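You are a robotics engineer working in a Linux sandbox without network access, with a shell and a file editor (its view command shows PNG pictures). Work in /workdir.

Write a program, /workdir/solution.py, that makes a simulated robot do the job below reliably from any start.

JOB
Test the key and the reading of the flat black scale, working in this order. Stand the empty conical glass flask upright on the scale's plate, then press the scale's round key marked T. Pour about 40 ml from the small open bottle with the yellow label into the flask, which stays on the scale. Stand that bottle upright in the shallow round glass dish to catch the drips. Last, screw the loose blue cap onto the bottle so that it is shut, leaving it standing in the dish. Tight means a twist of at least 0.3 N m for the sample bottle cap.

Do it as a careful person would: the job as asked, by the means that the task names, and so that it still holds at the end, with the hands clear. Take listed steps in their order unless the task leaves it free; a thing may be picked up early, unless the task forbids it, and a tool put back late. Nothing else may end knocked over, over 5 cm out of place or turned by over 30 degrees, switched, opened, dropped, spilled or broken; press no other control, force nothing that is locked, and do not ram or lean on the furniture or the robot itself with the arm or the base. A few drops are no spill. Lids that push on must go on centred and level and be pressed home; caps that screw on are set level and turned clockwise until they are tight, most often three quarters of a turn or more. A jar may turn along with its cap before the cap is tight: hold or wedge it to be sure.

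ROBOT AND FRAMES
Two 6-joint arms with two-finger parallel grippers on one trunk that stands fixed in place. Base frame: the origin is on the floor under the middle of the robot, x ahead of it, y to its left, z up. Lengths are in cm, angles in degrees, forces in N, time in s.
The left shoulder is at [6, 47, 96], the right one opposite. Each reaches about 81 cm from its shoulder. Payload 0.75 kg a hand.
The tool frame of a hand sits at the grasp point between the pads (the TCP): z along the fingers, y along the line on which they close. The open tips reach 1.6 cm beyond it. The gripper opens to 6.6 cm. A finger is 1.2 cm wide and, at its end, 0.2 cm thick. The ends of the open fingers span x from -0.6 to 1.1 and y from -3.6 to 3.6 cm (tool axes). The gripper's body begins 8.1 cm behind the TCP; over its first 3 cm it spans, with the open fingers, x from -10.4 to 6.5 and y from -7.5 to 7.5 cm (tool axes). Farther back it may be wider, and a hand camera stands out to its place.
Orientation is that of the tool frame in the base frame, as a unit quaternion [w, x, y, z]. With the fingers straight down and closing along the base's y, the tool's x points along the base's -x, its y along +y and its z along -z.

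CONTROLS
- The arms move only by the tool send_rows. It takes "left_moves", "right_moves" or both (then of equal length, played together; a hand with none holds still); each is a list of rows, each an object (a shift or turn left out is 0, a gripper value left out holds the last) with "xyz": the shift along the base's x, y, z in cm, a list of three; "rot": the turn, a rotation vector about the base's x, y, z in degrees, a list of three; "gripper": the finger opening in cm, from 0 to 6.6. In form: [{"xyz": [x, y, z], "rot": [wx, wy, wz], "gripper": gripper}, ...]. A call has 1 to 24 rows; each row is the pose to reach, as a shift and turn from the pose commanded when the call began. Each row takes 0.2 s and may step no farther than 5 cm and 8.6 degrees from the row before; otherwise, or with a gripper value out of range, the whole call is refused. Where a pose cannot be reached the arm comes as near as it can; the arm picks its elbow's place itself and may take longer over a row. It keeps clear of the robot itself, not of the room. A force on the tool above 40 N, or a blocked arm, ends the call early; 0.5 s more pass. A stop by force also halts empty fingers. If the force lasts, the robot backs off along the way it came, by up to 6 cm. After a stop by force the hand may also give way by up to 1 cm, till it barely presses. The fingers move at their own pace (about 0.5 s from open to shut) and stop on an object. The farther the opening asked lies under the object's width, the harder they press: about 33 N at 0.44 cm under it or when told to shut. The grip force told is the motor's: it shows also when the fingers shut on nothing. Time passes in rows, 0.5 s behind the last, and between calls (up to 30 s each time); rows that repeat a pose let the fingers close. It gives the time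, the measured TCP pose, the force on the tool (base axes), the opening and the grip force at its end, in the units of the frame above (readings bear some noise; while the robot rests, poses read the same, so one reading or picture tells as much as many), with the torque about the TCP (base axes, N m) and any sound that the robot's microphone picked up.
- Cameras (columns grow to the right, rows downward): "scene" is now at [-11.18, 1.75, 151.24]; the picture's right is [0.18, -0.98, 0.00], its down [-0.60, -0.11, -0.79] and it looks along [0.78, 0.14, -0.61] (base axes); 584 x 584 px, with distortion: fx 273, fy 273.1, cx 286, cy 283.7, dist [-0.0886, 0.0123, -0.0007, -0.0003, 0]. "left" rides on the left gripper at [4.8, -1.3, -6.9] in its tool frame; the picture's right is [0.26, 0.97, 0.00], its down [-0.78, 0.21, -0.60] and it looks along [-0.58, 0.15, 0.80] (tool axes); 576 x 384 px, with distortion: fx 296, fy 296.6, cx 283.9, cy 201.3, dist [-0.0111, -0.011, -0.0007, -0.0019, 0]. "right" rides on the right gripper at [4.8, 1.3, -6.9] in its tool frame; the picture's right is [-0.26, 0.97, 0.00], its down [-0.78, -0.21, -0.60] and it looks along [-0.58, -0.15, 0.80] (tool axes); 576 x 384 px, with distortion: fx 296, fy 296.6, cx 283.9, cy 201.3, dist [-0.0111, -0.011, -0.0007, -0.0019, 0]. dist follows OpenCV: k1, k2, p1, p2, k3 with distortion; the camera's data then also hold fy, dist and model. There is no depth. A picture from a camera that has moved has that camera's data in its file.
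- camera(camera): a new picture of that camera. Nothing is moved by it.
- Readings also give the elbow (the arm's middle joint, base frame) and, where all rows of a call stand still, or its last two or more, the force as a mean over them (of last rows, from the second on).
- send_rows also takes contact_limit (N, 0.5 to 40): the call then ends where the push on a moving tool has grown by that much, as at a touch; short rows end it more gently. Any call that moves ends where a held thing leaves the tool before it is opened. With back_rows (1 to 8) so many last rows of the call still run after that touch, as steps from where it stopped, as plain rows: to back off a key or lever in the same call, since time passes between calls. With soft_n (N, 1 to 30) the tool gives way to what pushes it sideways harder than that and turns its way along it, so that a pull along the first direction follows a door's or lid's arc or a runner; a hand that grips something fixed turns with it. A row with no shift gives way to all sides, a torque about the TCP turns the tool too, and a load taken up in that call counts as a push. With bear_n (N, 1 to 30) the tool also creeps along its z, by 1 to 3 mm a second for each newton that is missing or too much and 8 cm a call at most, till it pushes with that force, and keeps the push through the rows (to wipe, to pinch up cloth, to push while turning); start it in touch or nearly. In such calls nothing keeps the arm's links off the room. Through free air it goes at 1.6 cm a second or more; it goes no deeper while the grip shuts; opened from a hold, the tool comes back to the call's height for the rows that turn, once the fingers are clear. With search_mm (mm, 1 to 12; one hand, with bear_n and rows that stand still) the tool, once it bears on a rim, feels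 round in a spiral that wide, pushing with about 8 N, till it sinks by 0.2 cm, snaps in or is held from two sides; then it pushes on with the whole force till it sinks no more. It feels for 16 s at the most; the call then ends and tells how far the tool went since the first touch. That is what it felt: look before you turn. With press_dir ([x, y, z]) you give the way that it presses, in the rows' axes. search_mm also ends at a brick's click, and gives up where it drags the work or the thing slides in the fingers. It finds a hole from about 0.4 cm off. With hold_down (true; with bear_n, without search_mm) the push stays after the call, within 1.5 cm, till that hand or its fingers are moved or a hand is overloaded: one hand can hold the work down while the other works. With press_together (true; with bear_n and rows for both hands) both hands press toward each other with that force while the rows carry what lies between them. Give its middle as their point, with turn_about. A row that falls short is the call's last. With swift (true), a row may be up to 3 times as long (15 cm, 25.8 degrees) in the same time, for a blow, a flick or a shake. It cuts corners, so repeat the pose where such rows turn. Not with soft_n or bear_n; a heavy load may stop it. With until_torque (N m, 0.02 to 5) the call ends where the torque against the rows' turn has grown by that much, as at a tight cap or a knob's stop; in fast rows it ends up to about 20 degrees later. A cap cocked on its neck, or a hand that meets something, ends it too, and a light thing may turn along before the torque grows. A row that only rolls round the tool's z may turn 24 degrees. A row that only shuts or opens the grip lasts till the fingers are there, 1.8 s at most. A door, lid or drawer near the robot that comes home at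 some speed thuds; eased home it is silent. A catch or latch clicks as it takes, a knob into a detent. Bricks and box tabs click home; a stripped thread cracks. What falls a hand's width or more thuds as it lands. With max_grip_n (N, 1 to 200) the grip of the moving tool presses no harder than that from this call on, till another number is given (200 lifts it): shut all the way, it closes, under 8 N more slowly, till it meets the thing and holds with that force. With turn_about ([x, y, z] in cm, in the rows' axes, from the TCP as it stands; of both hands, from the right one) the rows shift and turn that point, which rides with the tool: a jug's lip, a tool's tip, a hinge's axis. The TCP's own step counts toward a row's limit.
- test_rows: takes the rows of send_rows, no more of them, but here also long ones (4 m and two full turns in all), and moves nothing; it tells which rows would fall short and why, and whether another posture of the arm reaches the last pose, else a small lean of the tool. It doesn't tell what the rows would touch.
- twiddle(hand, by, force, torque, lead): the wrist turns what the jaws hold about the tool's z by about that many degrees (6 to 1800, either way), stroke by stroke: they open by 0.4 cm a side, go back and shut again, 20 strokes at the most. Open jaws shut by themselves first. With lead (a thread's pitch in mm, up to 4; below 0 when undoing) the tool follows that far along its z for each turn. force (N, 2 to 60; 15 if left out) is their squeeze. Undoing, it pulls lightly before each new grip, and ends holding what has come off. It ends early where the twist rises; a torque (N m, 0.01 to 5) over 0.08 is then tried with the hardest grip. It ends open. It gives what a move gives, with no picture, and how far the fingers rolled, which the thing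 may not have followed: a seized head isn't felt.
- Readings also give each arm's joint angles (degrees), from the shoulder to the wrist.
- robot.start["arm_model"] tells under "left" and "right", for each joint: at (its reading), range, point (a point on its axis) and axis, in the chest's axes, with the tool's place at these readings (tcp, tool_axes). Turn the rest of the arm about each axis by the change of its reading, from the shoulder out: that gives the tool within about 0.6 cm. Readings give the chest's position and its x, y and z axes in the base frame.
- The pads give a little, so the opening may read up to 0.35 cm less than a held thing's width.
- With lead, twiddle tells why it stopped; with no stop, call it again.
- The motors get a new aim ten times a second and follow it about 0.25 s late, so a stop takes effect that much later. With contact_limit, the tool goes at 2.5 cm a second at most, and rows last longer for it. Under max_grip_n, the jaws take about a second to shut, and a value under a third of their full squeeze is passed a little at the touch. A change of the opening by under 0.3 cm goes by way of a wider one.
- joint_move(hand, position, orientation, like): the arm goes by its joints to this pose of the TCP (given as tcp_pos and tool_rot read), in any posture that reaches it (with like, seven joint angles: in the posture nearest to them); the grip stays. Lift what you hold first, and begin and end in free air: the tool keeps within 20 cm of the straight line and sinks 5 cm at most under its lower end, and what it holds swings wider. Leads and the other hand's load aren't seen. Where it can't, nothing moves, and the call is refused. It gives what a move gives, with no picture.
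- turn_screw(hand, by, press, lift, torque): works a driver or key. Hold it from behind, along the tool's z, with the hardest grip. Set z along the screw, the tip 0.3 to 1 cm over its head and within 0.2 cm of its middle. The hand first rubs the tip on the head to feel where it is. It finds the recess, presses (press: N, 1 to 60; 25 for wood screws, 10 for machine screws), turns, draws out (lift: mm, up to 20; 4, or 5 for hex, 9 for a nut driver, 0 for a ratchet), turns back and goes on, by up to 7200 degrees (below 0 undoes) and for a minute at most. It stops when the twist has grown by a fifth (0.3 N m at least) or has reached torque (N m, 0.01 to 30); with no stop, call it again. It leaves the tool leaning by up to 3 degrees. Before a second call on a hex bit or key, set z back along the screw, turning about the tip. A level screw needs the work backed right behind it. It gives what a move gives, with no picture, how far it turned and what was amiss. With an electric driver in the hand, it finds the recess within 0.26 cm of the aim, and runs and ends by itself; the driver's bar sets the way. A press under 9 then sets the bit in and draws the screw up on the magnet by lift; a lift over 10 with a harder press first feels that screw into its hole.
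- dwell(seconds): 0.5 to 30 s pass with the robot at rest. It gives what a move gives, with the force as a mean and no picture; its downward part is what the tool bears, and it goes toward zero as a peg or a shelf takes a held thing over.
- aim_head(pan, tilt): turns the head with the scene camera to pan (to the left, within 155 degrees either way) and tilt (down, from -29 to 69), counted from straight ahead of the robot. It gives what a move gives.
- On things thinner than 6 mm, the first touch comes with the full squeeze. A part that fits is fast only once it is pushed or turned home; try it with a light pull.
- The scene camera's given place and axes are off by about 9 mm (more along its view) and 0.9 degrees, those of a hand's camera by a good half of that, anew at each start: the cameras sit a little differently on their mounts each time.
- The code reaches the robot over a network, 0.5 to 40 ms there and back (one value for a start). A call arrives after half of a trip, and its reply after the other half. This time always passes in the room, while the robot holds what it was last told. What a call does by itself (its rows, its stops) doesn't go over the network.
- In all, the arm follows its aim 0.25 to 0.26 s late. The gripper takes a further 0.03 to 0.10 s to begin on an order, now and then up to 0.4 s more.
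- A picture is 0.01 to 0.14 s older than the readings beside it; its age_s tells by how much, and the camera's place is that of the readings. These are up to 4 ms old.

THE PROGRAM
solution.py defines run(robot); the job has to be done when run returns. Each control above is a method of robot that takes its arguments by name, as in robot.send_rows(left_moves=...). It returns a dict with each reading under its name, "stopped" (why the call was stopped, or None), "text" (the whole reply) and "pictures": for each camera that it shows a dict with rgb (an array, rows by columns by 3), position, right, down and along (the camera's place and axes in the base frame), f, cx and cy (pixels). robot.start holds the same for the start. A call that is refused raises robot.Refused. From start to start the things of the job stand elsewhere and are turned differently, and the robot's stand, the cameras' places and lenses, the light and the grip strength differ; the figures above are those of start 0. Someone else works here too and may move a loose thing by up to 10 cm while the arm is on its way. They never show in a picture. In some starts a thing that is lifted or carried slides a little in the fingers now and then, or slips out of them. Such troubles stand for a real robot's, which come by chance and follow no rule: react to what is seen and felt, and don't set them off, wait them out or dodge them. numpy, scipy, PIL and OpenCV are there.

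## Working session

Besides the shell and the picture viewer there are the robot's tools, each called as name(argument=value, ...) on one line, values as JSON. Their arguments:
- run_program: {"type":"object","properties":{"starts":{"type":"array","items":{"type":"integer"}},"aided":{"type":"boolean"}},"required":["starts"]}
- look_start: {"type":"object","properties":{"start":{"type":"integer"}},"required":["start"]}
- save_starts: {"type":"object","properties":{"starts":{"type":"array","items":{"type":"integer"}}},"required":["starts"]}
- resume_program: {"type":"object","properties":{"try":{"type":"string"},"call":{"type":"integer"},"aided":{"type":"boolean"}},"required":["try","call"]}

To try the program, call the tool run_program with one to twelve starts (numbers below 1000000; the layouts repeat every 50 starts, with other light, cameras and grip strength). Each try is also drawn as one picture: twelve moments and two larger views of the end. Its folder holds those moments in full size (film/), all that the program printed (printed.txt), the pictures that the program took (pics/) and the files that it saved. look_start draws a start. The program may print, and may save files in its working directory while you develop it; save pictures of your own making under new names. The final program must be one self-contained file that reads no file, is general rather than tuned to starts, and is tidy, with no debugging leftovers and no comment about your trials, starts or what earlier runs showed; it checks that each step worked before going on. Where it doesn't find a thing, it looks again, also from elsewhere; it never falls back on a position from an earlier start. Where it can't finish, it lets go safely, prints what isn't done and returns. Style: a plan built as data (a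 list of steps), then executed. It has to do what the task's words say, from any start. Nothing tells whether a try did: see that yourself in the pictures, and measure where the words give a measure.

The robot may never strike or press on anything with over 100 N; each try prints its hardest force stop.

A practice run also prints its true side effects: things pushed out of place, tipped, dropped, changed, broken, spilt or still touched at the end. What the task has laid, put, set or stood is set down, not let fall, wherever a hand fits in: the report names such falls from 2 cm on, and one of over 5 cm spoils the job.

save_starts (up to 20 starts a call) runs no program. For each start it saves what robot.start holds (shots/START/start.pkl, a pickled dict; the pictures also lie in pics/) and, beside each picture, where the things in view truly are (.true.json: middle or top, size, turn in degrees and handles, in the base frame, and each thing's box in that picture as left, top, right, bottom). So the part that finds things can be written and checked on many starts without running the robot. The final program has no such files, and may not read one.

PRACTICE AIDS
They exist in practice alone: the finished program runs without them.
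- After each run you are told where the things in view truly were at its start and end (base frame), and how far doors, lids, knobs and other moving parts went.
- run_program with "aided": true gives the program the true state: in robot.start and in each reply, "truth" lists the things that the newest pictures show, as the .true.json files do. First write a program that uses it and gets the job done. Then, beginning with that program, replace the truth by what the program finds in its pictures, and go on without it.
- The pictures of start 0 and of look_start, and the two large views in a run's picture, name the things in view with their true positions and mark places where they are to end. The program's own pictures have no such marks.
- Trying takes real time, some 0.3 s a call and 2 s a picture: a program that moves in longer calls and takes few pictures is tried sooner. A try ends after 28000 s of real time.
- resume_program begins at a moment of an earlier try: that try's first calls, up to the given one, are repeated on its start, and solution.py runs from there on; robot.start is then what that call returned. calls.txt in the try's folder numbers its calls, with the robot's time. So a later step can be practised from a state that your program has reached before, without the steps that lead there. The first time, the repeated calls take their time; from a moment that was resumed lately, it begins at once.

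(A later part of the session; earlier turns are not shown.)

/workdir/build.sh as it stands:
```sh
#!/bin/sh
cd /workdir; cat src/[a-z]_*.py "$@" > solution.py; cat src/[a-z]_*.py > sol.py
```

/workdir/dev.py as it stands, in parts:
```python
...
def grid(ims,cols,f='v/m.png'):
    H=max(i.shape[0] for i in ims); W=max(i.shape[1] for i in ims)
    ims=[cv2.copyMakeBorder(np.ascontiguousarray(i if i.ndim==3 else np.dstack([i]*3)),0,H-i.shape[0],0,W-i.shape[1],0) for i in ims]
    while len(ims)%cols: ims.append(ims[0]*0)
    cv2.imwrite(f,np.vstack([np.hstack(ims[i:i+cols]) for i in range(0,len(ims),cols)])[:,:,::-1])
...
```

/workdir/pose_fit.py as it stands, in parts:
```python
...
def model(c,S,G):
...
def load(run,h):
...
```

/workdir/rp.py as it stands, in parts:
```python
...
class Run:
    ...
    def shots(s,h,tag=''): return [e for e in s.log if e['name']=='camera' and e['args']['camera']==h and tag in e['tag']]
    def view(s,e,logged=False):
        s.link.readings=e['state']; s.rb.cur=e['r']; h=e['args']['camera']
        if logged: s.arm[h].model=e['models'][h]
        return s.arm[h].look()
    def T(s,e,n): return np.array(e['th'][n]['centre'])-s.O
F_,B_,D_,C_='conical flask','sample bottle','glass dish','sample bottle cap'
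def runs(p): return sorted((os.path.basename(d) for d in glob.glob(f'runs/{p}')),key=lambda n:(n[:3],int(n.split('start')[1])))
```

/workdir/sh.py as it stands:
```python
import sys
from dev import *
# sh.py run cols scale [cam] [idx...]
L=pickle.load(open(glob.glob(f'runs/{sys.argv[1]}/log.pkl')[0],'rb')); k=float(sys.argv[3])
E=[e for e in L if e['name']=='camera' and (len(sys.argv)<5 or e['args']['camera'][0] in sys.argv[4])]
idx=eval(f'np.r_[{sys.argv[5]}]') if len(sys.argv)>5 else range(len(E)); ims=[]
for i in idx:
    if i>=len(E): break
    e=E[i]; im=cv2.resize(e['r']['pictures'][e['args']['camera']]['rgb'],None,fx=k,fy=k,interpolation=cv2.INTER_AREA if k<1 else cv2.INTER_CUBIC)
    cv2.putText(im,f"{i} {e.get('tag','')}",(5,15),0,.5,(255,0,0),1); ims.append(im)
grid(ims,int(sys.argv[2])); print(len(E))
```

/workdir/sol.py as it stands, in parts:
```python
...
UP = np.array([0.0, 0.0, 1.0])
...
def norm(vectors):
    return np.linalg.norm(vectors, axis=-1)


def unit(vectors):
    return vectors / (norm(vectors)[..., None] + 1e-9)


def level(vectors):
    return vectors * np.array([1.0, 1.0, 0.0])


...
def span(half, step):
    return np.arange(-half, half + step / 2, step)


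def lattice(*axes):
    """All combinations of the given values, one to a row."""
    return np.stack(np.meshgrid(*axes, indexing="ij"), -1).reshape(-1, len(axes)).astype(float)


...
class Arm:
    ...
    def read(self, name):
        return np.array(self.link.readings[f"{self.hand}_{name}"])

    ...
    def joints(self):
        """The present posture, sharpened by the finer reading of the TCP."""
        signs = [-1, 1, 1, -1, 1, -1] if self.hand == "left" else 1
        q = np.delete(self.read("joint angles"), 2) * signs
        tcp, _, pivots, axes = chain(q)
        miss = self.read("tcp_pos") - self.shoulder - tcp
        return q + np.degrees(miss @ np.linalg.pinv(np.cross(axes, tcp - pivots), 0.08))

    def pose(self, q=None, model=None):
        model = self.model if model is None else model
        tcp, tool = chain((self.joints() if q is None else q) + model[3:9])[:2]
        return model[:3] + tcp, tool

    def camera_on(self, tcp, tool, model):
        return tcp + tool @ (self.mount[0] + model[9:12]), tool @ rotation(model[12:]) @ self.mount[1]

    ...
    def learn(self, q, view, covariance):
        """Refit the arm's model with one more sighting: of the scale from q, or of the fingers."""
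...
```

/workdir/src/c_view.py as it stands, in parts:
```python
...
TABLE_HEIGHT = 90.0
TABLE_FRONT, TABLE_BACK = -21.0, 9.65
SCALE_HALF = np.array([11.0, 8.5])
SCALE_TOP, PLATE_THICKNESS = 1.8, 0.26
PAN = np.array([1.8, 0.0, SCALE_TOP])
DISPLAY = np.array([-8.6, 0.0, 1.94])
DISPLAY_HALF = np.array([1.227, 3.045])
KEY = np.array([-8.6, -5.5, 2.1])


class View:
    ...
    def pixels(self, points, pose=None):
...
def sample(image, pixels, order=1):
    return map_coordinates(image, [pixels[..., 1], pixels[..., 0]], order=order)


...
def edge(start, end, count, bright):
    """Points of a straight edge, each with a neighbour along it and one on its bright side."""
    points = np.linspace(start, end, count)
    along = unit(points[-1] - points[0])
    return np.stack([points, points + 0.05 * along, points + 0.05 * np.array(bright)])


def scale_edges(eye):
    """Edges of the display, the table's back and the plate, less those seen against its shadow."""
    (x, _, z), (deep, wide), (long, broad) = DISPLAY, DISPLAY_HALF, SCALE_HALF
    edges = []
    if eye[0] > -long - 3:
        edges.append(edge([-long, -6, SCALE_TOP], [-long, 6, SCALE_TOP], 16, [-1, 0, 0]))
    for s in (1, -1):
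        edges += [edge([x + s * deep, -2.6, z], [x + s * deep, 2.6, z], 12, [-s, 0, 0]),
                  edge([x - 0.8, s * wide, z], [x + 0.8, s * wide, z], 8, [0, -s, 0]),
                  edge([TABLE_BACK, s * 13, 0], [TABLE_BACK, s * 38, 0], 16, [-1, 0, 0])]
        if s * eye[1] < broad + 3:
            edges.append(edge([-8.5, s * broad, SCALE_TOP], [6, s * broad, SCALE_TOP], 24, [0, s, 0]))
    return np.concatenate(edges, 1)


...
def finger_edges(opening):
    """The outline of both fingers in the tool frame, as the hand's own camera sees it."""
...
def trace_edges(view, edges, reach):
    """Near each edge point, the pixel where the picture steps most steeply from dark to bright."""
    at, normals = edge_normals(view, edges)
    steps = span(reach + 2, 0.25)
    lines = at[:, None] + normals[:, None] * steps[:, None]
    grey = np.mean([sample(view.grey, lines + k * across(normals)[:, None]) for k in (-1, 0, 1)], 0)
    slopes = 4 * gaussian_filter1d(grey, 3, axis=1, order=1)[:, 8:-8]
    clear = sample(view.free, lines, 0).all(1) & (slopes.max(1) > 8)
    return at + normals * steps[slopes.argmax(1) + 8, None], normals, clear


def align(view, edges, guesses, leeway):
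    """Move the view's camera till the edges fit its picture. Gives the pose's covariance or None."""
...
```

View /workdir/start0/pics/000_scene.png

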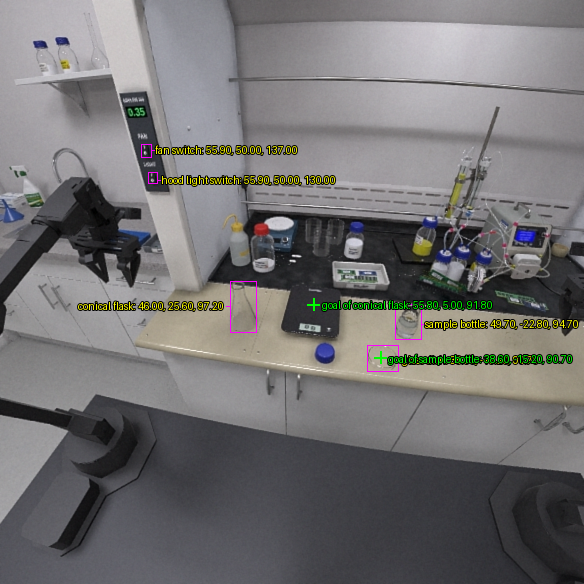

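```bash
cd /workdir; cat kin2.py e7.py | head -220; cat shots/0/pics/000_scene.true.json | python3 -c "
import json,sys
for t in json.load(sys.stdin)['things']: print(t)"; ls runs | tail -30
```

```text
def band(h,q):
    d=np.linalg.norm((fk(h,q)[0]-SH[h])[:2])
    return np.array([[-.12,-.1,-.1,0,-.4,-.15],[.15,.042*d,.023*d,0,.25,.15]])
def q5(h,p,pitch,roll=0,off=(0,0,0)):
    p=np.array(p,float); az=azim(h,p)
    for _ in range(6): t=p-tool(az,pitch,roll)@off; az=azim(h,t)
    w=t-L3*tool(az,pitch)[:,2]-SH[h]; d=np.linalg.norm(w); c=(d*d-L1*L1-L2*L2)/(2*L1*L2)
    assert c<1,('reach',p,pitch)
    b=np.arccos(c); q2=np.degrees(np.arccos(w[2]/d)-np.arctan2(L2*np.sin(b),L1+L2*c))-A1; q3=np.degrees(b)+A1
    return np.array([az,q2,q3,0,pitch-(q2+q3-90),roll])
class Arm:
    def __init__(s,b,h,lag=None):
        s.b,s.h=b,h; s.trim=np.zeros((2,6)); s.goal=s.q()
        if lag is not None: b.cmd[h]=fk(h,s.goal-lag)
        s.aim=s.goal-lag if lag is not None else ik(h,*b.cmd[h],s.goal)
    def q(s):
        q=s.b.q(s.h); return q+np.degrees(np.linalg.pinv(jac(s.h,q)[:3],.03)@(s.b.pose(s.h)[0]-fk(s.h,q)[0]))
    def play(s,Q,g=None,sync=True,**k):
        b,h=s.b,s.h; q0=s.q(); prev=q0 if sync else s.goal; lag=prev-s.aim; way=np.zeros(6); A=[s.aim]
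        for q in Q:
            e=band(h,q)+s.trim; d=q-prev; m=abs(d)>.06; way=np.where(m,np.sign(d),way); prev=np.where(m,q,prev)
            lag=np.where(way>0,e[0],np.where(way<0,e[1],lag)); a=q-lag; a[2]=max(a[2],12)
            (p0,R0),(p1,R1)=fk(h,A[-1]),fk(h,a); n=int(max(np.linalg.norm(p1-p0)/4.5,np.linalg.norm(vr(R1@R0.T))/8))+1
            A+=list(np.linspace(A[-1],a,n+1)[1:])
        r=b.rows(h,[fk(h,a) for a in A[1:]],g,**k); s.goal=Q[-1]; s.aim=A[-1]; q=s.q()
        if r['stopped']: s.aim=s.goal=q
        elif sync:
            seen=q-s.aim-band(h,q)
            for i,w in enumerate((1,-1)):
                m=(way==w)&(((q-q0)*w>.1)|((seen[i]-s.trim[i])*w<0)); m[[3,5]]=False
                s.trim[i]=np.where(m,np.clip(s.trim[i]+[.7,.9,.7,0,.4,0]*(seen[i]-s.trim[i]),-.8,.8),s.trim[i])
        return r
    def to(s,q,g=None,speed=1,fine=0,sync=True,**k):
        q0=s.q() if sync else s.goal; (p0,R0),(p1,R1)=fk(s.h,q0),fk(s.h,q)
        n=int(max(np.linalg.norm(p1-p0)/2,np.linalg.norm(vr(R1@R0.T))/4,abs(q-q0)[:3].max()/4)/speed+1.7)
        r=s.play([q0+(q-q0)*(.5-.5*np.cos(np.pi*i/n)) for i in range(1,n+1)],g,sync,**k)
        E=[s.b.pose(s.h)[0]-p1]
        for _ in range(fine):
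            if np.linalg.norm(E[-1])>.12 and not r['stopped']: r=s.play([q]); E.append(s.b.pose(s.h)[0]-p1)
        if fine: print('  fine',np.linalg.norm(E,axis=1))
        return r
    def grip(s,g,**k): return s.b.grip(s.h,g,**k)
    def show(s,tag=''):
        b,h=s.b,s.h; r=b.r; print(tag,'t',r['clock'],'n',len(b.log),'p',b.pose(h)[0],'err',b.pose(h)[0]-fk(h,s.goal)[0],'F',r[h+'_wrist_force'],'M',r[h+'_torque'],'op',r[h+'_opening'],r[h+'_gripper_force'])
F_,B_,D_,C_,K_='conical flask','sample bottle','glass dish','sample bottle cap','bench scale tare button'
def xy(p,z): return np.array([p[0],p[1],z])
def out(h,p): return rz(azim(h,p))[:,0]
def main(b):
    h='right'; R=Arm(b,h,np.array([-.1,0,1.5,0,.2,.1])); L=Arm(b,'left',np.array([0,2,.3,0,0,0])); F=b.T(F_)
    cen=np.array([-1.39,.89,.1]); ax=np.array([-.89,0,-.456]); p,Rm=b.pose(h); corr=p+Rm@cen-b.T(B_)
    def pour_q(tilt,lip,phi=8):
        th=np.arcsin(-ax[2]); ph=np.radians(phi)
        roll=-np.degrees(np.arccos((np.cos(np.radians(tilt))-np.sin(th)*np.sin(ph))/np.cos(th)/np.cos(ph)))
        T=tool(0,phi,roll); dn=-T[2]; dn=dn-ax*(dn@ax); dn/=np.linalg.norm(dn)
        q=q5(h,lip,phi,roll,cen+4.68*ax+1.8*dn); a=fk(h,q)[1]@ax; a[2]=0; a/=np.linalg.norm(a)
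        return q5(h,lip+ALONG*a+corr,phi,roll,cen+4.68*ax+1.8*dn)
    def rep(tag):
        a=b.pose(h)[1]@ax; d=np.array([0,0,-1])+a*a[2]; d/=np.linalg.norm(d); lip=b.T(B_)+4.68*a+1.8*d-b.T(F_)-[0,0,7.25]; u=a*[1,1,0]; u/=np.linalg.norm(u)
        print(tag,b.r['clock'],len(b.log),b.th[B_]['tilt'],'along %.2f side %.2f up %.2f'%(lip@u,np.cross(u,lip)[2],lip[2]))
    q0=L.q()
    L.to(q5('left',xy(F,112),20,90,(-1,1,13))); L.to(q5('left',xy(F,107),10,90,(-1,1,7)))
    R.to(pour_q(64,xy(F,109)),fine=1,speed=.5); p,Rm=b.pose(h); corr=p+Rm@cen-b.T(B_)
    R.to(pour_q(66,xy(F,108)),fine=2,speed=.5); rep('ready'); b.shot('left','ready')
    for t in (71,75,80):
        R.to(pour_q(t,xy(F,108)),sync=False,speed=.5); rep(t)
        for i in range(4): b.shot('left',f'{t} {i}'); time.sleep(.5)
    R.to(pour_q(62,xy(F,109)),sync=False); b.shot('left','back'); L.to(q5('left',xy(F,112),20,90,(-1,1,13))); L.to(q0); b.shot('left')
    print(' '*900)
ALONG=0
{'name': 'conical flask', 'centre': [46.0, 25.6, 97.2], 'size': [8.4, 8.4, 14.5], 'yaw': 119.0, 'tilt': 0, 'foot_top_z': [90.0, 104.5], 'box': [230, 281, 256, 332]}
{'name': 'bench scale pan', 'top': [55.8, 5.0, 91.8], 'size': [14.6, 14.0], 'yaw': -90.0}
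{'name': 'sample bottle', 'centre': [49.7, -22.8, 94.7], 'size': [5.6, 5.6, 9.4], 'yaw': 91.0, 'tilt': 0, 'foot_top_z': [90.0, 99.3], 'box': [395, 304, 421, 339]}
{'name': 'glass dish', 'centre': [38.6, -15.2, 90.7], 'size': [7.6, 7.6, 1.5], 'yaw': -75.0, 'tilt': 0, 'foot_top_z': [90.0, 91.5], 'box': [367, 345, 398, 371]}
{'name': 'hood light switch', 'centre': [55.9, 50.0, 130.0], 'moves': 'turns', 'axis': [0.0, 1.0, 0.0], 'pivot': [56.1, 50.0, 130.0], 'now': 14.0, 'shut_open': [-14.0, 14.0], 'box': [148, 172, 157, 183]}
{'name': 'fan switch', 'centre': [55.9, 50.0, 137.0], 'moves': 'turns', 'axis': [0.0, 1.0, 0.0], 'pivot': [56.1, 50.0, 137.0], 'now': 14.0, 'shut_open': [-14.0, 14.0], 'box': [141, 144, 151, 157]}
004_start0
005_start0
005_start12
005_start3
006_start37
007_start0
007_start4
008_start0
009_start37
010_start37
011_start0
011_start4
012_start4
013_start4
014_start4
015_start4
016_start4
017_start4
018_start12
019_start12
020_start0
020_start1
020_start12
020_start13
020_start21
020_start26
020_start27
020_start33
020_start35
020_start37
```

```bash
cd /workdir; python3 - <<'E'
import re
s=open('src/c_view.py').read()
s=s.replace("TABLE_FRONT, TABLE_BACK = -21.0, 9.65","TABLE_FRONT, TABLE_BACK = -21.0, 9.5")
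s=s.replace("SCALE_HALF = np.array([11.0, 8.5])","SCALE_HALF = np.array([11.0, 8.47])")
s=s.replace("SCALE_TOP, PLATE_THICKNESS = 1.8, 0.26","SCALE_TOP, SCALE_RIM = 1.8, 1.7")
s=s.replace("DISPLAY = np.array([-8.6, 0.0, 1.94])","DISPLAY = np.array([-8.6, 0.0, 1.85])")
s=s.replace("DISPLAY_HALF = np.array([1.227, 3.045])","DISPLAY_HALF = np.array([1.2, 3.0])")
s=s.replace("edge([-long, -6, SCALE_TOP], [-long, 6, SCALE_TOP]","edge([-long, -6, SCALE_RIM], [-long, 6, SCALE_RIM]")
s=s.replace("edge([-8.5, s * broad, SCALE_TOP], [6, s * broad, SCALE_TOP]","edge([-8.5, s * broad, SCALE_RIM], [6, s * broad, SCALE_RIM]")
s=s.replace("return at + normals * steps[slopes.argmax(1) + 8, None], normals, clear","return at + normals * (steps[slopes.argmax(1) + 8, None] + GLOW), normals, clear")
s=s.replace("KEY = np.array([-8.6, -5.5, 2.1])\n","KEY = np.array([-8.6, -5.5, 2.1])\nGLOW = 0.24  # pixels by which a bright area spreads into a dark one\n")
open('src/c_view.py','w').write(s)
E
cat t11.py | head -60; ./build.sh; python3 t8.py; python3 sh.py 020_start12 4 .7 lr
```

```text
from rp import *
names='sw sl bx dw dh dx dz ez bias k2 k3 k5 k4 L3'.split()
G0=np.array([8.5,11,9.65,3.045,1.227,-8.6,1.94,1.8,0,0,0,0,0,0]); SG=np.array([.1,.1,.2,.1,.1,.02,.1,.1,.5,1,1,1,1e-3,1e-3])
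def edges(G,eye):
    sol.SCALE_HALF=np.array([G[1],G[0]]); sol.TABLE_BACK=G[2]; sol.DISPLAY=np.array([G[5],0,G[6]]); sol.DISPLAY_HALF=np.array([G[4],G[3]]); sol.SCALE_TOP=G[7]
    return sol.scale_edges(eye)
D=[]
for n in runs('020_*'):
    r=Run(n)
    for h in('right','left'):
        a=r.arm[h]; S=r.shots(h)[2:]
        vs=[r.view(e) for e in S]; v=vs[0]; v.grey=np.sort([w.grey for w in vs],0)[-2:].mean(0); v.free[:]=1; v.place,v.axes=a.mount
        s=sol.span(1.4,.2); c=sol.align(v,sol.finger_edges(6.59),sol.lattice(s,s,s,[0],[0],[0]),np.repeat([.5,.4],3)); a.learn(None,v,c); V=[]
        for rep in range(2):
          for e in S:
            v=r.view(e); v.eye=v.place; E=edges(G0,v.eye); s=sol.span(7 if rep==0 else 0,.5)
            c=sol.align(v,E,sol.lattice(s,s,[0],[0],[0],sol.span(6*(1-rep),3)),np.repeat([2.,4],3)/(1+9*rep)); v.q=a.joints()
            if c is not None: V.append(v) if rep else a.learn(v.q,v,c)
        nom=np.r_[a.shoulder-r.O,np.zeros(12)]; lee=sol.MODEL_LEEWAY.copy(); lee[:4]=.05,.05,.05,.5
        def res(x):
            G,m=x[:14],x[14:29]; o=[(m-nom)/lee]; _,p,R,w=a.sightings[0]; p1,R1=a.camera_on(np.zeros(3),np.eye(3),m); o.append(w@np.r_[p1-p,vr(R1@R.T)])
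            for v,k in zip(V,x[29:].reshape(-1,6)):
                tcp,_,pv,ax=sol.chain(v.q); u=sol.about_z(v.q[0])[:,0]; cg=(tcp+pv[3])/2
                sag=np.array([0,G[9]*(cg@u)/40,G[10]*((cg-pv[2])@u)/30,0,G[11]*((cg-pv[3])@u)/10,0])
                f,nn,cl=v.info[4:]; d=(((v.pixels(edges(G,v.eye)[0],a.camera_on(*a.pose(v.q+k+sag,m),m))-f)*nn).sum(1)+G[8])[cl]
                if not hasattr(v,'ok'): v.ok=abs(((v.pixels(edges(G0,v.eye)[0])-f)*nn).sum(1)[cl])<.7
                o+=[d[v.ok]/.35,k/[.25,.08,.08,.1,.1,.1]]
            return np.concatenate(o)
        x=np.r_[G0,a.model,np.zeros(6*len(V))]; r0=res(x); J=np.array([(res(x+d)-r0)/1e-4 for d in np.eye(len(x))*1e-4]).T; D.append((n,h,x,r0,J))
Js=[np.diag(1/SG)]; rs=[np.zeros(14)]
for n,h,x,r0,J in D: P=np.eye(len(r0))-J[:,14:]@np.linalg.pinv(J[:,14:]); Js.append(P@J[:,:14]); rs.append(P@r0)
Jg=np.vstack(Js); rg=np.concatenate(rs); dG=-np.linalg.lstsq(Jg,rg,rcond=None)[0]; print(dict(zip(names,(G0+dG).round(3).tolist())),np.sqrt(np.diag(np.linalg.inv(Jg.T@Jg))),rg@rg,((rg+Jg@dG)**2).sum(),len(rg))
M=[];K=[]
for n,h,x,r0,J in D: y=x[14:]-np.linalg.pinv(J[:,14:])@(r0+J[:,:14]@dG); M.append(y[3:15]); K+=list(y[15:].reshape(-1,6))
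print(np.mean(M[::2],0),np.mean(M[1::2],0),np.std(M,0),np.std(K,0),sep='\n')
for n,h,x,r0,J in D[:14]:
    y=x[14:]-np.linalg.pinv(J[:,14:])@(r0+J[:,:14]@dG); print(n,h,y[15:].reshape(-1,6)[:,0]*(1 if h=='right' else -1))
0 r 83/83 96/98 47/47 81/81 93/93 89/89 [ 0.8  0.  -0.1 -2.6  0.5 -0.1] [0.06 0.03 0.19 0.01 0.09 0.04] 0.9
0 l 82/85 100/101 69/69 80/81 88/88 88/90 [-0.3  0.1 -0.1  1.2 -0.1  2.3] [0.02 0.04 0.14 0.32 0.18 0.14] 0.7
1 r 104/106 97/101 80/80 81/81 80/80 86/86 [ 1.2  0.1 -0.2 -3.4 -1.2 -0.4] [0.07 0.02 0.13 0.19 0.17 0.11] 0.9
1 l 81/87 81/82 72/72 82/82 90/93 80/84 [-1.1 -0.2 -0.   3.  -0.7  0.4] [0.1  0.05 0.12 0.17 0.09 0.12] 0.7
12 r 82/82 86/88 49/49 83/83 92/94 89/89 [-0.7 -0.   0.1  2.6 -0.  -0.6] [0.06 0.07 0.23 0.19 0.11 0.04] 0.8
12 l 82/84 88/91 52/52 78/80 91/92 81/83 [-0.7  0.1 -0.4  1.1 -3.5 -4.3] [0.07 0.02 0.04 0.18 0.19 0.11] 0.8
13 r 86/86 103/104 75/75 80/81 90/91 84/88 [-0.2 -0.1 -0.2  0.7 -0.2  0.8] [0.02 0.04 0.15 0.08 0.08 0.03] 0.8
13 l 64/70 100/100 67/67 79/82 84/86 85/88 [-0.7  0.4  0.   2.5  0.9 -0.6] [1.25 0.14 0.24 0.07 0.09 0.06] 0.9
21 r 96/96 82/83 74/74 78/78 94/96 86/86 [-0.1 -0.1 -0.5  3.9  3.   0.5] [0.08 0.15 0.24 0.52 0.26 0.26] 0.8
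21 l 82/84 89/89 75/76 73/75 82/85 81/84 [-0.6 -0.  -0.   1.6 -1.  -1. ] [0.04 0.03 0.11 0.17 0.07 0.1 ] 0.8
26 r 82/89 79/80 71/71 81/81 89/91 82/85 [ 1.4  0.1 -0.2 -4.3  0.6 -0.8] [0.07 0.03 0.14 0.09 0.1  0.14] 0.7
26 l 99/106 90/93 75/76 74/75 94/95 79/85 [-0.5 -0.2  0.2  1.2 -0.5  2.2] [0.02 0.05 0.05 0.28 0.09 0.24] 0.8
27 r 84/84 82/82 58/58 81/81 92/92 88/88 [ 0.1  0.2 -0.2  0.  -0.1  0.3] [0.01 0.05 0.08 0.07 0.16 0.03] 0.8
27 l 85/85 94/96 72/72 82/82 83/85 83/88 [-0.7 -0.1 -0.   2.  -0.8 -3. ] [0.09 0.07 0.06 0.14 0.16 0.19] 0.7
33 r 84/88 74/74 69/69 75/80 85/92 85/88 [ 0.9  0.  -0.1 -2.2  0.9 -1.2] [0.04 0.07 0.2  0.14 0.11 0.08] 0.8
33 l 92/95 83/86 74/74 81/81 96/96 86/90 [ 0.8 -0.1 -0.1 -3.6  0.9 -2.1] [0.08 0.05 0.21 0.08 0.07 0.17] 0.9
35 r 105/105 98/101 74/74 82/82 78/78 86/86 [ 0.6  0.3 -0.1 -2.3 -0.5 -0.2] [0.03 0.05 0.06 0.09 0.11 0.09] 0.9
35 l 80/82 71/72 74/74 72/76 84/89 78/82 [ 0.4  0.1  0.  -2.1 -0.3 -0.6] [0.04 0.09 0.13 0.59 0.2  0.04] 0.8
37 r 78/82 75/75 43/43! 78/81 85/88 81/85 [ 0.7 -0.1  0.1 -1.1 -0.5 -1.3] [0.18 0.08 0.06 0.15 0.1 ] 0.7
37 l 77/78 91/93 35/45! 76/80 85/87 83/88 [-0.1  0.1 -0.   0.9  0.6  0.7] [0.07 0.01 0.23 0.09 0.03] 0.6
16
```

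View /workdir/v/m.png

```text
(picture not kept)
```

```bash
cd /workdir; grep -n "GLOW\|SCALE_RIM" src/c_view.py; cat > t12.py <<'E'
from rp import *
OUT=[]
for n in runs('020_*'):
    r=Run(n)
    for h in('right','left'):
        a=r.arm[h]; S=r.shots(h)[2:]
        vs=[r.view(e) for e in S]; v=vs[0]; v.grey=np.sort([w.grey for w in vs],0)[-2:].mean(0); v.free[:]=1; v.place,v.axes=a.mount
        s=sol.span(1.4,.2); c=sol.align(v,sol.finger_edges(6.59),sol.lattice(s,s,s,[0],[0],[0]),np.repeat([.5,.4],3)); a.learn(None,v,c)
        for rep in range(2):
            o=[]; new=[]
            for e in S:
                v=r.view(e); E=sol.scale_edges(v.place); s=sol.span(0 if rep else 7 if len(a.sightings)<2 else 4,.5)
                c=sol.align(v,E,sol.lattice(s,s,[0],[0],[0],sol.span(6*(1-rep),3)),np.repeat([2.,4],3)/(1+4*rep))
                o.append('%d/%d'%v.info[:2]+('!' if c is None else ''))
                if c is not None: new.append((a.joints(),v,c)) if rep else a.learn(a.joints(),v,c)
        del a.sightings[1:]
        for x in new: a.learn(*x)
        res=[]
        for q,p,R,w in a.sightings[1:]:
            p1,R1=a.camera_on(*a.pose(q),a.model); X=sol.DISPLAY; res.append(np.linalg.norm(p1+R1@((X-p)@R)-X))
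        print(n[9:],h[0],*o,(a.model[3:9]).round(1),np.array(res))
        for k,e in enumerate(r.shots(h)):
            v=r.view(e); v.rgb=v.rgb.astype(np.uint8); v.T={x:r.T(e,x) for x in(F_,B_,D_)}; v.T[C_]=np.array([-16.5,-5,1.25]); v.name=f'{n[9:]}{h[0]}{k}'; OUT.append(v)
print(e['th'].keys())
pickle.dump(OUT,open('v/views.pkl','wb'))
E
python3 t12.py
```

```text
7:SCALE_TOP, SCALE_RIM = 1.8, 1.7
12:GLOW = 0.24  # pixels by which a bright area spreads into a dark one
69:        edges.append(edge([-long, -6, SCALE_RIM], [-long, 6, SCALE_RIM], 16, [-1, 0, 0]))
75:            edges.append(edge([-8.5, s * broad, SCALE_RIM], [6, s * broad, SCALE_RIM], 24, [0, s, 0]))
117:    return at + normals * (steps[slopes.argmax(1) + 8, None] + GLOW), normals, clear
0 r 83/83 96/98 47/47 81/81 93/93 89/89 [ 0.8  0.  -0.1 -2.6  0.5 -0.1] [0.06 0.03 0.08 0.02 0.07 0.03]
0 l 82/85 100/101 69/69 81/82 88/88 86/90 [-0.4  0.1 -0.1  1.2 -0.1  2.2] [0.02 0.04 0.12 0.05 0.11 0.1 ]
1 r 104/106 97/101 80/80 81/81 80/80 86/86 [ 1.2  0.1 -0.2 -3.5 -1.3 -0.4] [0.07 0.02 0.11 0.16 0.17 0.09]
1 l 81/87 81/82 72/72 82/82 90/93 81/85 [-1.1 -0.2 -0.   3.  -0.6  0.4] [0.11 0.05 0.12 0.13 0.1  0.09]
12 r 82/82 86/88 49/49 83/83 92/94 89/89 [-0.7 -0.   0.1  2.6 -0.  -0.6] [0.06 0.07 0.12 0.15 0.09 0.04]
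12 l 82/84 88/91 52/52 78/80 91/92 81/83 [-0.7  0.1 -0.4  1.1 -3.5 -4.3] [0.09 0.02 0.06 0.1  0.18 0.07]
13 r 86/86 103/104 75/75 80/81 90/91 84/88 [-0.2 -0.1 -0.1  0.7 -0.2  0.9] [0.05 0.04 0.09 0.08 0.09 0.03]
13 l 81/85 99/99 67/67 79/82 84/86 85/88 [-1.   0.2 -0.2  2.7  1.4 -0.8] [0.06 0.06 0.09 0.03 0.08 0.09]
21 r 83/83 82/83 74/74 76/76 94/96 86/86 [-0.3 -0.2 -0.6  4.   3.2  0.4] [0.15 0.15 0.22 0.37 0.3  0.23]
21 l 82/84 89/89 75/76 73/75 82/85 81/84 [-0.6 -0.  -0.   1.6 -1.  -1. ] [0.03 0.03 0.09 0.16 0.05 0.09]
26 r 81/88 78/79 71/71 81/81 89/91 81/85 [ 1.5  0.1 -0.1 -4.3  0.6 -0.8] [0.07 0.05 0.12 0.06 0.06 0.09]
26 l 99/106 91/94 76/76 74/75 94/95 79/85 [-0.5 -0.2  0.2  1.2 -0.5  2.2] [0.02 0.05 0.05 0.24 0.08 0.21]
27 r 84/84 82/82 58/58 81/81 92/92 88/88 [ 0.1  0.2 -0.2  0.  -0.1  0.3] [0.01 0.05 0.05 0.05 0.13 0.04]
27 l 86/86 95/96 72/72 82/82 82/85 84/88 [-0.7 -0.2 -0.   2.  -0.7 -3. ] [0.07 0.07 0.08 0.14 0.1  0.16]
33 r 84/88 72/72 69/69 75/80 86/92 86/88 [ 0.9  0.  -0.1 -2.1  0.9 -1.2] [0.05 0.05 0.15 0.14 0.13 0.11]
33 l 93/96 83/86 74/74 81/81 96/96 86/90 [ 0.8 -0.1 -0.1 -3.6  0.9 -2.1] [0.08 0.04 0.19 0.08 0.06 0.13]
35 r 105/105 98/101 74/74 82/82 78/78 86/86 [ 0.5  0.3 -0.1 -2.3 -0.5 -0.2] [0.03 0.05 0.05 0.08 0.11 0.09]
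35 l 80/82 71/72 75/75 72/76 84/89 79/82 [ 0.4  0.1  0.  -2.1 -0.2 -0.6] [0.03 0.08 0.1  0.36 0.2  0.04]
37 r 78/82 75/75 43/43! 78/81 85/88 82/86 [ 0.7 -0.1  0.1 -1.1 -0.5 -1.3] [0.16 0.08 0.06 0.15 0.07]
37 l 77/78 91/93 37/45! 76/80 85/87 83/88 [-0.   0.1 -0.   0.9  0.6  0.7] [0.03 0.02 0.2  0.1  0.03]
dict_keys(['conical flask', 'bench scale pan', 'sample bottle', 'glass dish', 'hood light switch', 'fan switch', 'sample bottle cap', 'bench scale', 'memory module', 'bench scale tare button', 'waste bottle cap', 'waste bottle'])
```

```bash
cd /workdir; cat > t13.py <<'E'
from rp import *
V=pickle.load(open('v/views.pkl','rb'))
name=sys.argv[1]; N,Rr,H={'F':(F_,4.2,14.5),'B':(B_,2.8,9.35),'D':(D_,3.8,1.5),'C':(C_,2.6,2.5)}[name]
ims=[]
for v in V:
    c=v.T[N]; w=sol.unit(c-v.place); u=sol.unit(np.cross(w,sol.UP)); up=np.cross(u,w); e=max(Rr,H/2)+2.2; W=Rr+1.5; res=e*2/330
    X=c+np.arange(-W,W,res)[None,:,None]*u+np.arange(e,-e,-res)[:,None,None]*up
    px=v.pixels(X.reshape(-1,3)).reshape(*X.shape[:2],2).astype(np.float32)
    if sol.sample(v.free,px,0).mean()<.9: continue
    im=cv2.remap(v.rgb,px[...,0],px[...,1],cv2.INTER_CUBIC); cv2.putText(im,v.name,(3,12),0,.4,(255,0,0)); ims.append((np.linalg.norm(c-v.place),im))
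ims.sort(key=lambda x:x[0]); print(len(ims)); n=int(sys.argv[2]); grid([i for d,i in ims[::int(sys.argv[3])][:3*n]],n,f'v/{name}.png')
E
python3 t13.py F 8 1; python3 t13.py B 8 1; python3 t13.py D 5 3
```

```text
32
63
47
```

View /workdir/v/F.png

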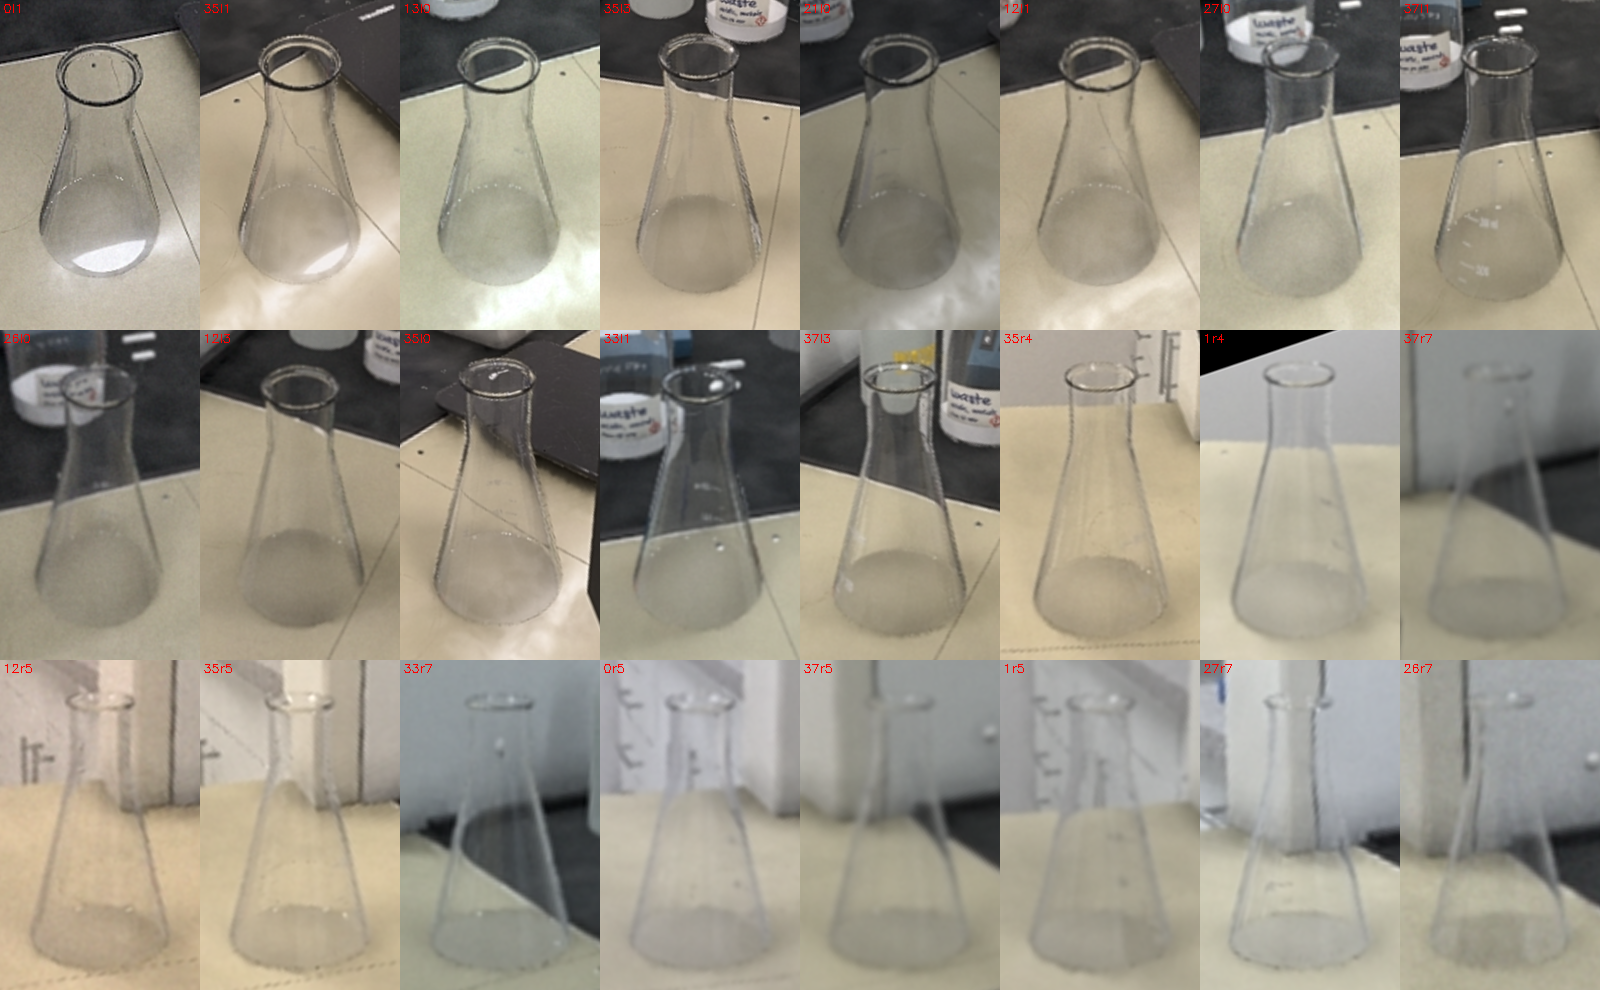

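View /workdir/v/B.png

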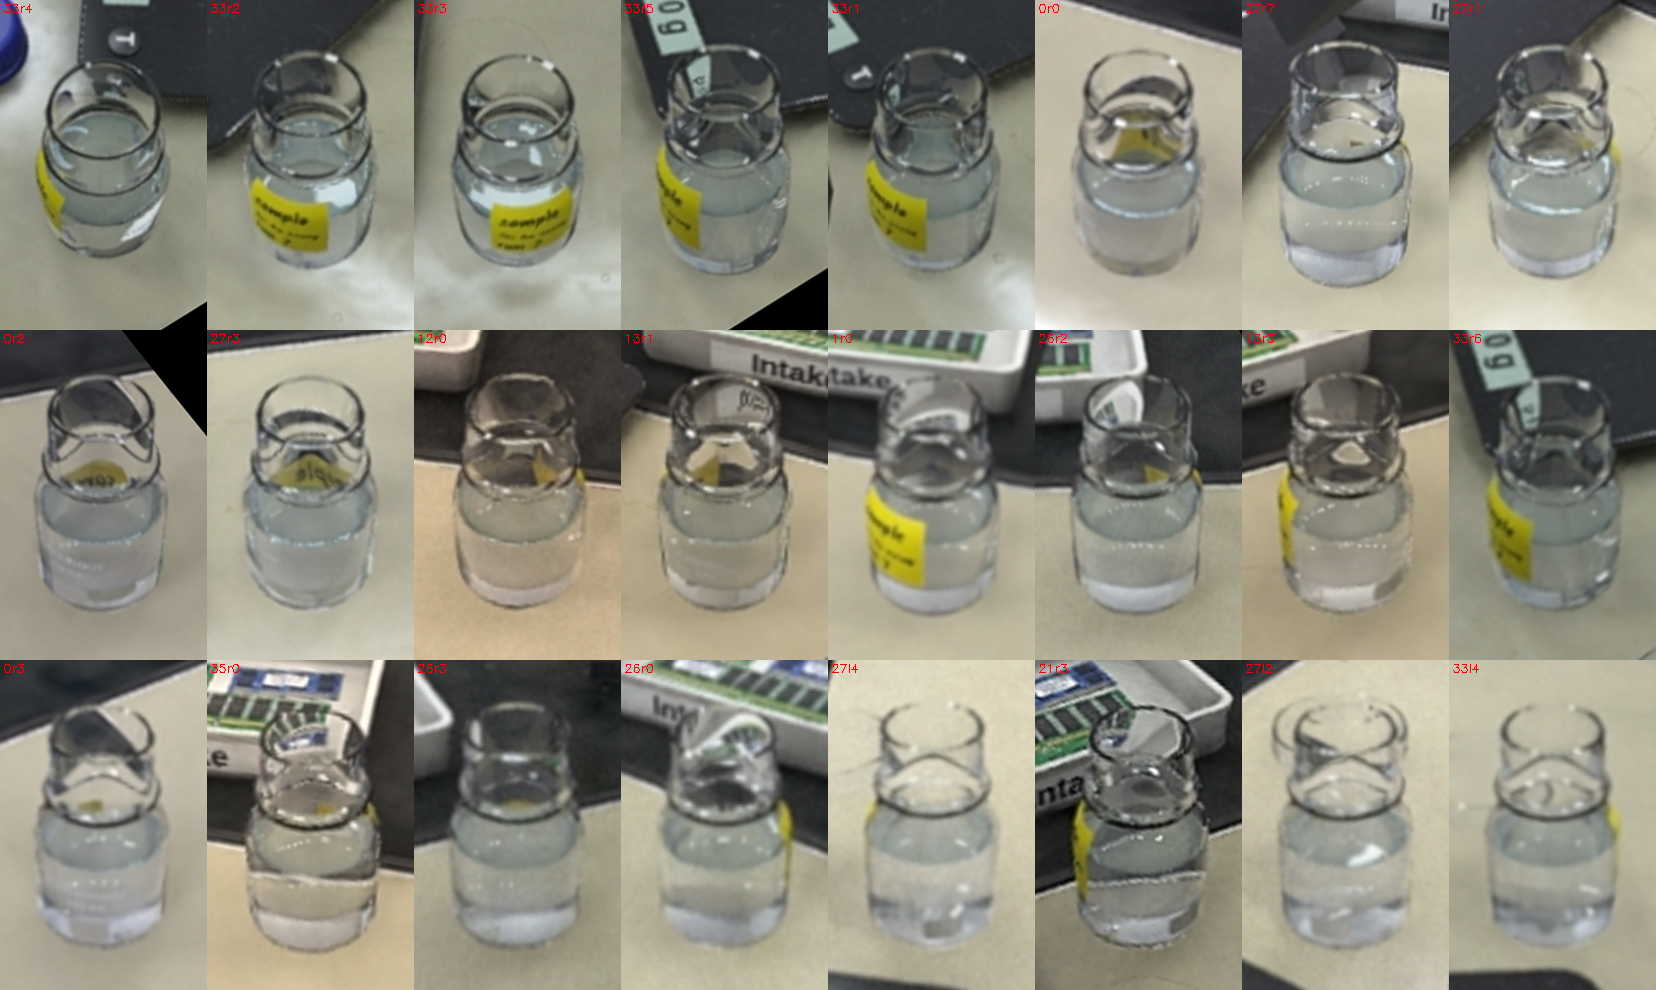

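View /workdir/v/D.png

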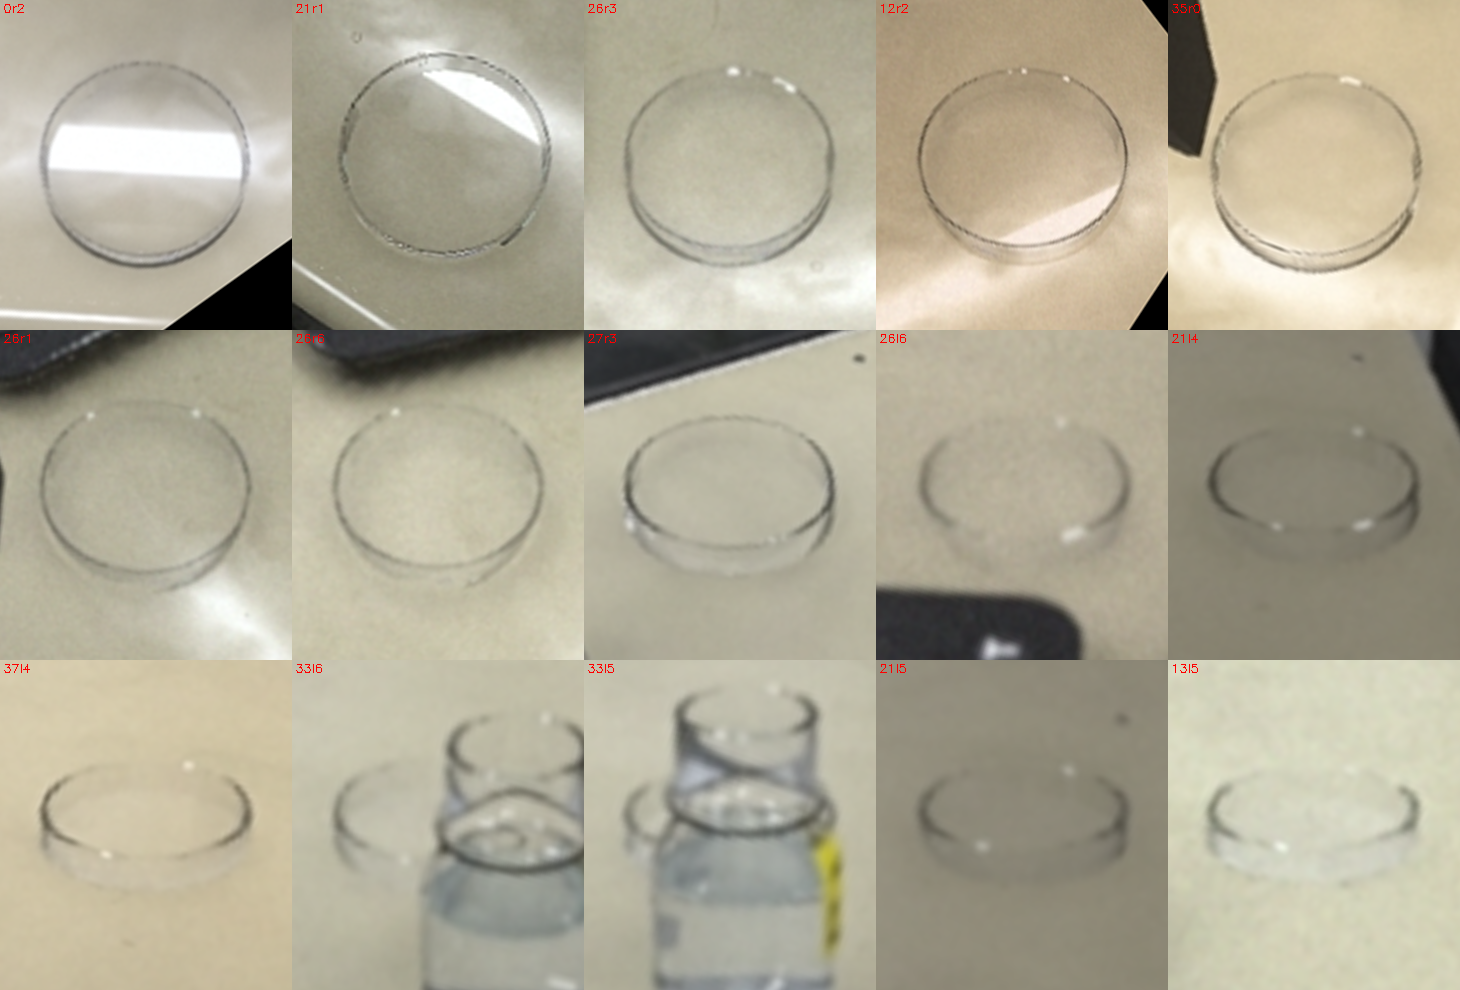

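```bash
cd /workdir; cat > src/d_things.py <<'E'

# ---------------------------------------------------------------- round things


@dataclass(frozen=True)
class Shape:
    """A round thing by the lines that it shows, with heights counted from its foot."""

    name: str
    radius: float
    height: float
    walls: tuple  # straight stretches of its profile: radius and height at either end, points
    rings: tuple  # radius, height, how far round it shows from the front, points

    def outline(self, feet, axes, eye):
        """Points of its lines and their directions, for rows of poses."""
        feet, axes = feet[:, None], np.broadcast_to(axes, feet.shape)[:, None]
        above = ((eye - feet) * axes).sum(-1, keepdims=True)
        front = eye - feet - above * axes
        away, front = norm(front)[..., None], unit(front)
        side = np.cross(axes, front)
        points, directions = [], []
        for (r0, z0, r1, z1, count), sign in product(self.walls, (1, -1)):
            r, z = np.linspace([r0], [r1], count), np.linspace([z0], [z1], count)
            slope = (r1 - r0) / (z1 - z0)
            angle = sign * np.arccos(np.clip((r + slope * (above - z)) / away, -1, 1))
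            spoke = np.cos(angle) * front + np.sin(angle) * side
            points.append(feet + r * spoke + z * axes)
            directions.append(slope * spoke + axes)
        for r, z, arc, count in self.rings:
            angle = np.radians(np.linspace([-arc], [arc], 2 * count + 1)[1::2])
            points.append(feet + r * (np.cos(angle) * front + np.sin(angle) * side) + z * axes)
            directions.append(np.cos(angle) * side - np.sin(angle) * front)
        return np.concatenate(points, 1), np.concatenate(directions, 1)


def line_field(image, blur):
    """At each pixel a complex number: twice the angle of the line there, and how plain it is (0 to 1)."""
    smooth = np.log(cv2.GaussianBlur(image, (0, 0), 0.7) + 40)
    dx, dy = cv2.Scharr(smooth, -1, 1, 0) / 32, cv2.Scharr(smooth, -1, 0, 1) / 32
    xx, yy, xy = (cv2.GaussianBlur(part, (0, 0), blur) for part in (dx * dx, dy * dy, dx * dy))
    return (yy - xx - 2j * xy) / (xx + yy + FAINT * np.sqrt(xx + yy) + 1e-9)

FAINT = 0.015

def agreement(shape, view, field, feet, axes=UP):
    """For rows of poses: how well each point of the outline lies on a line, and whether it is in view."""
    points, directions = shape.outline(feet, axes, view.place)
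    at = view.pixels(points)
    along = unit(view.pixels(points + 0.02 * directions) - at) @ [1, -1j]
    shown = sample(view.free, at, 0)
    return (sample(field, at) * along**2).real * shown, shown
E
./build.sh; cat > t14.py <<'E'
from rp import *
V=pickle.load(open('v/views.pkl','rb')); ims=[]
for v in V: v.F=sol.line_field(v.grey,.8)
for N,Rr,H in((F_,4.2,14.5),(B_,2.8,9.35),(D_,3.8,1.5),(C_,2.6,2.5)):
    U=[v for v in V if np.linalg.norm(v.T[N]-v.place)<36 and sol.sample(v.free,v.pixels(v.T[N][None]),0)[0]]; print(N,len(U))
    rs=np.arange(1,5,.05); zs=np.arange(H+1,-1,-.05)
    for mode in('front','back','wall'):
        A=np.zeros((len(zs),len(rs))); W=A+1e-3; r,z=np.meshgrid(rs,zs); r=r.reshape(-1,1); z=z.reshape(-1,1)
        for v in U:
            f=sol.level(v.T[N]); fr=sol.level(v.place-f); d=sol.norm(fr); fr/=d; sd=np.cross(sol.UP,fr)
            for a in {'front':np.radians(np.linspace(-80,80,9)),'back':np.radians(np.linspace(100,260,9)),'wall':(1,-1)}[mode]:
                if mode=='wall':
                    s=np.where((z<10.5)&(N==F_),-.27,0); a=a*np.arccos(np.clip((r+s*(v.place[2]-z))/d,-1,1)); sp=np.cos(a)*fr+np.sin(a)*sd; t=s*sp+sol.UP
                else: sp=np.cos(a)*fr+np.sin(a)*sd; t=np.cos(a)*sd-np.sin(a)*fr
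                P=f+r*sp+z*sol.UP; at=v.pixels(P); al=sol.unit(v.pixels(P+.02*t)-at)@[1,-1j]; sh=sol.sample(v.free,at,0)
                A+=((sol.sample(v.F,at)*al**2).real*sh).reshape(A.shape); W+=sh.reshape(A.shape)
        im=cv2.applyColorMap(np.clip(A/W*400,0,255).astype(np.uint8),cv2.COLORMAP_TURBO)[:,:,::-1]; im=cv2.resize(im,None,fx=2,fy=2,interpolation=0)
        for zz in range(0,int(H)+2): y=int((H+1-zz)*40); im[y,::6]=255; cv2.putText(im,str(zz),(0,y),0,.35,(255,255,255))
        im[::6,::40]=255; ims.append(im)
grid(ims[:6]+[np.vstack([ims[6+i],ims[9+i]]) for i in range(3)],9)
E
python3 t14.py
```

```text
conical flask 34
sample bottle 28
glass dish 37
sample bottle cap 60
```

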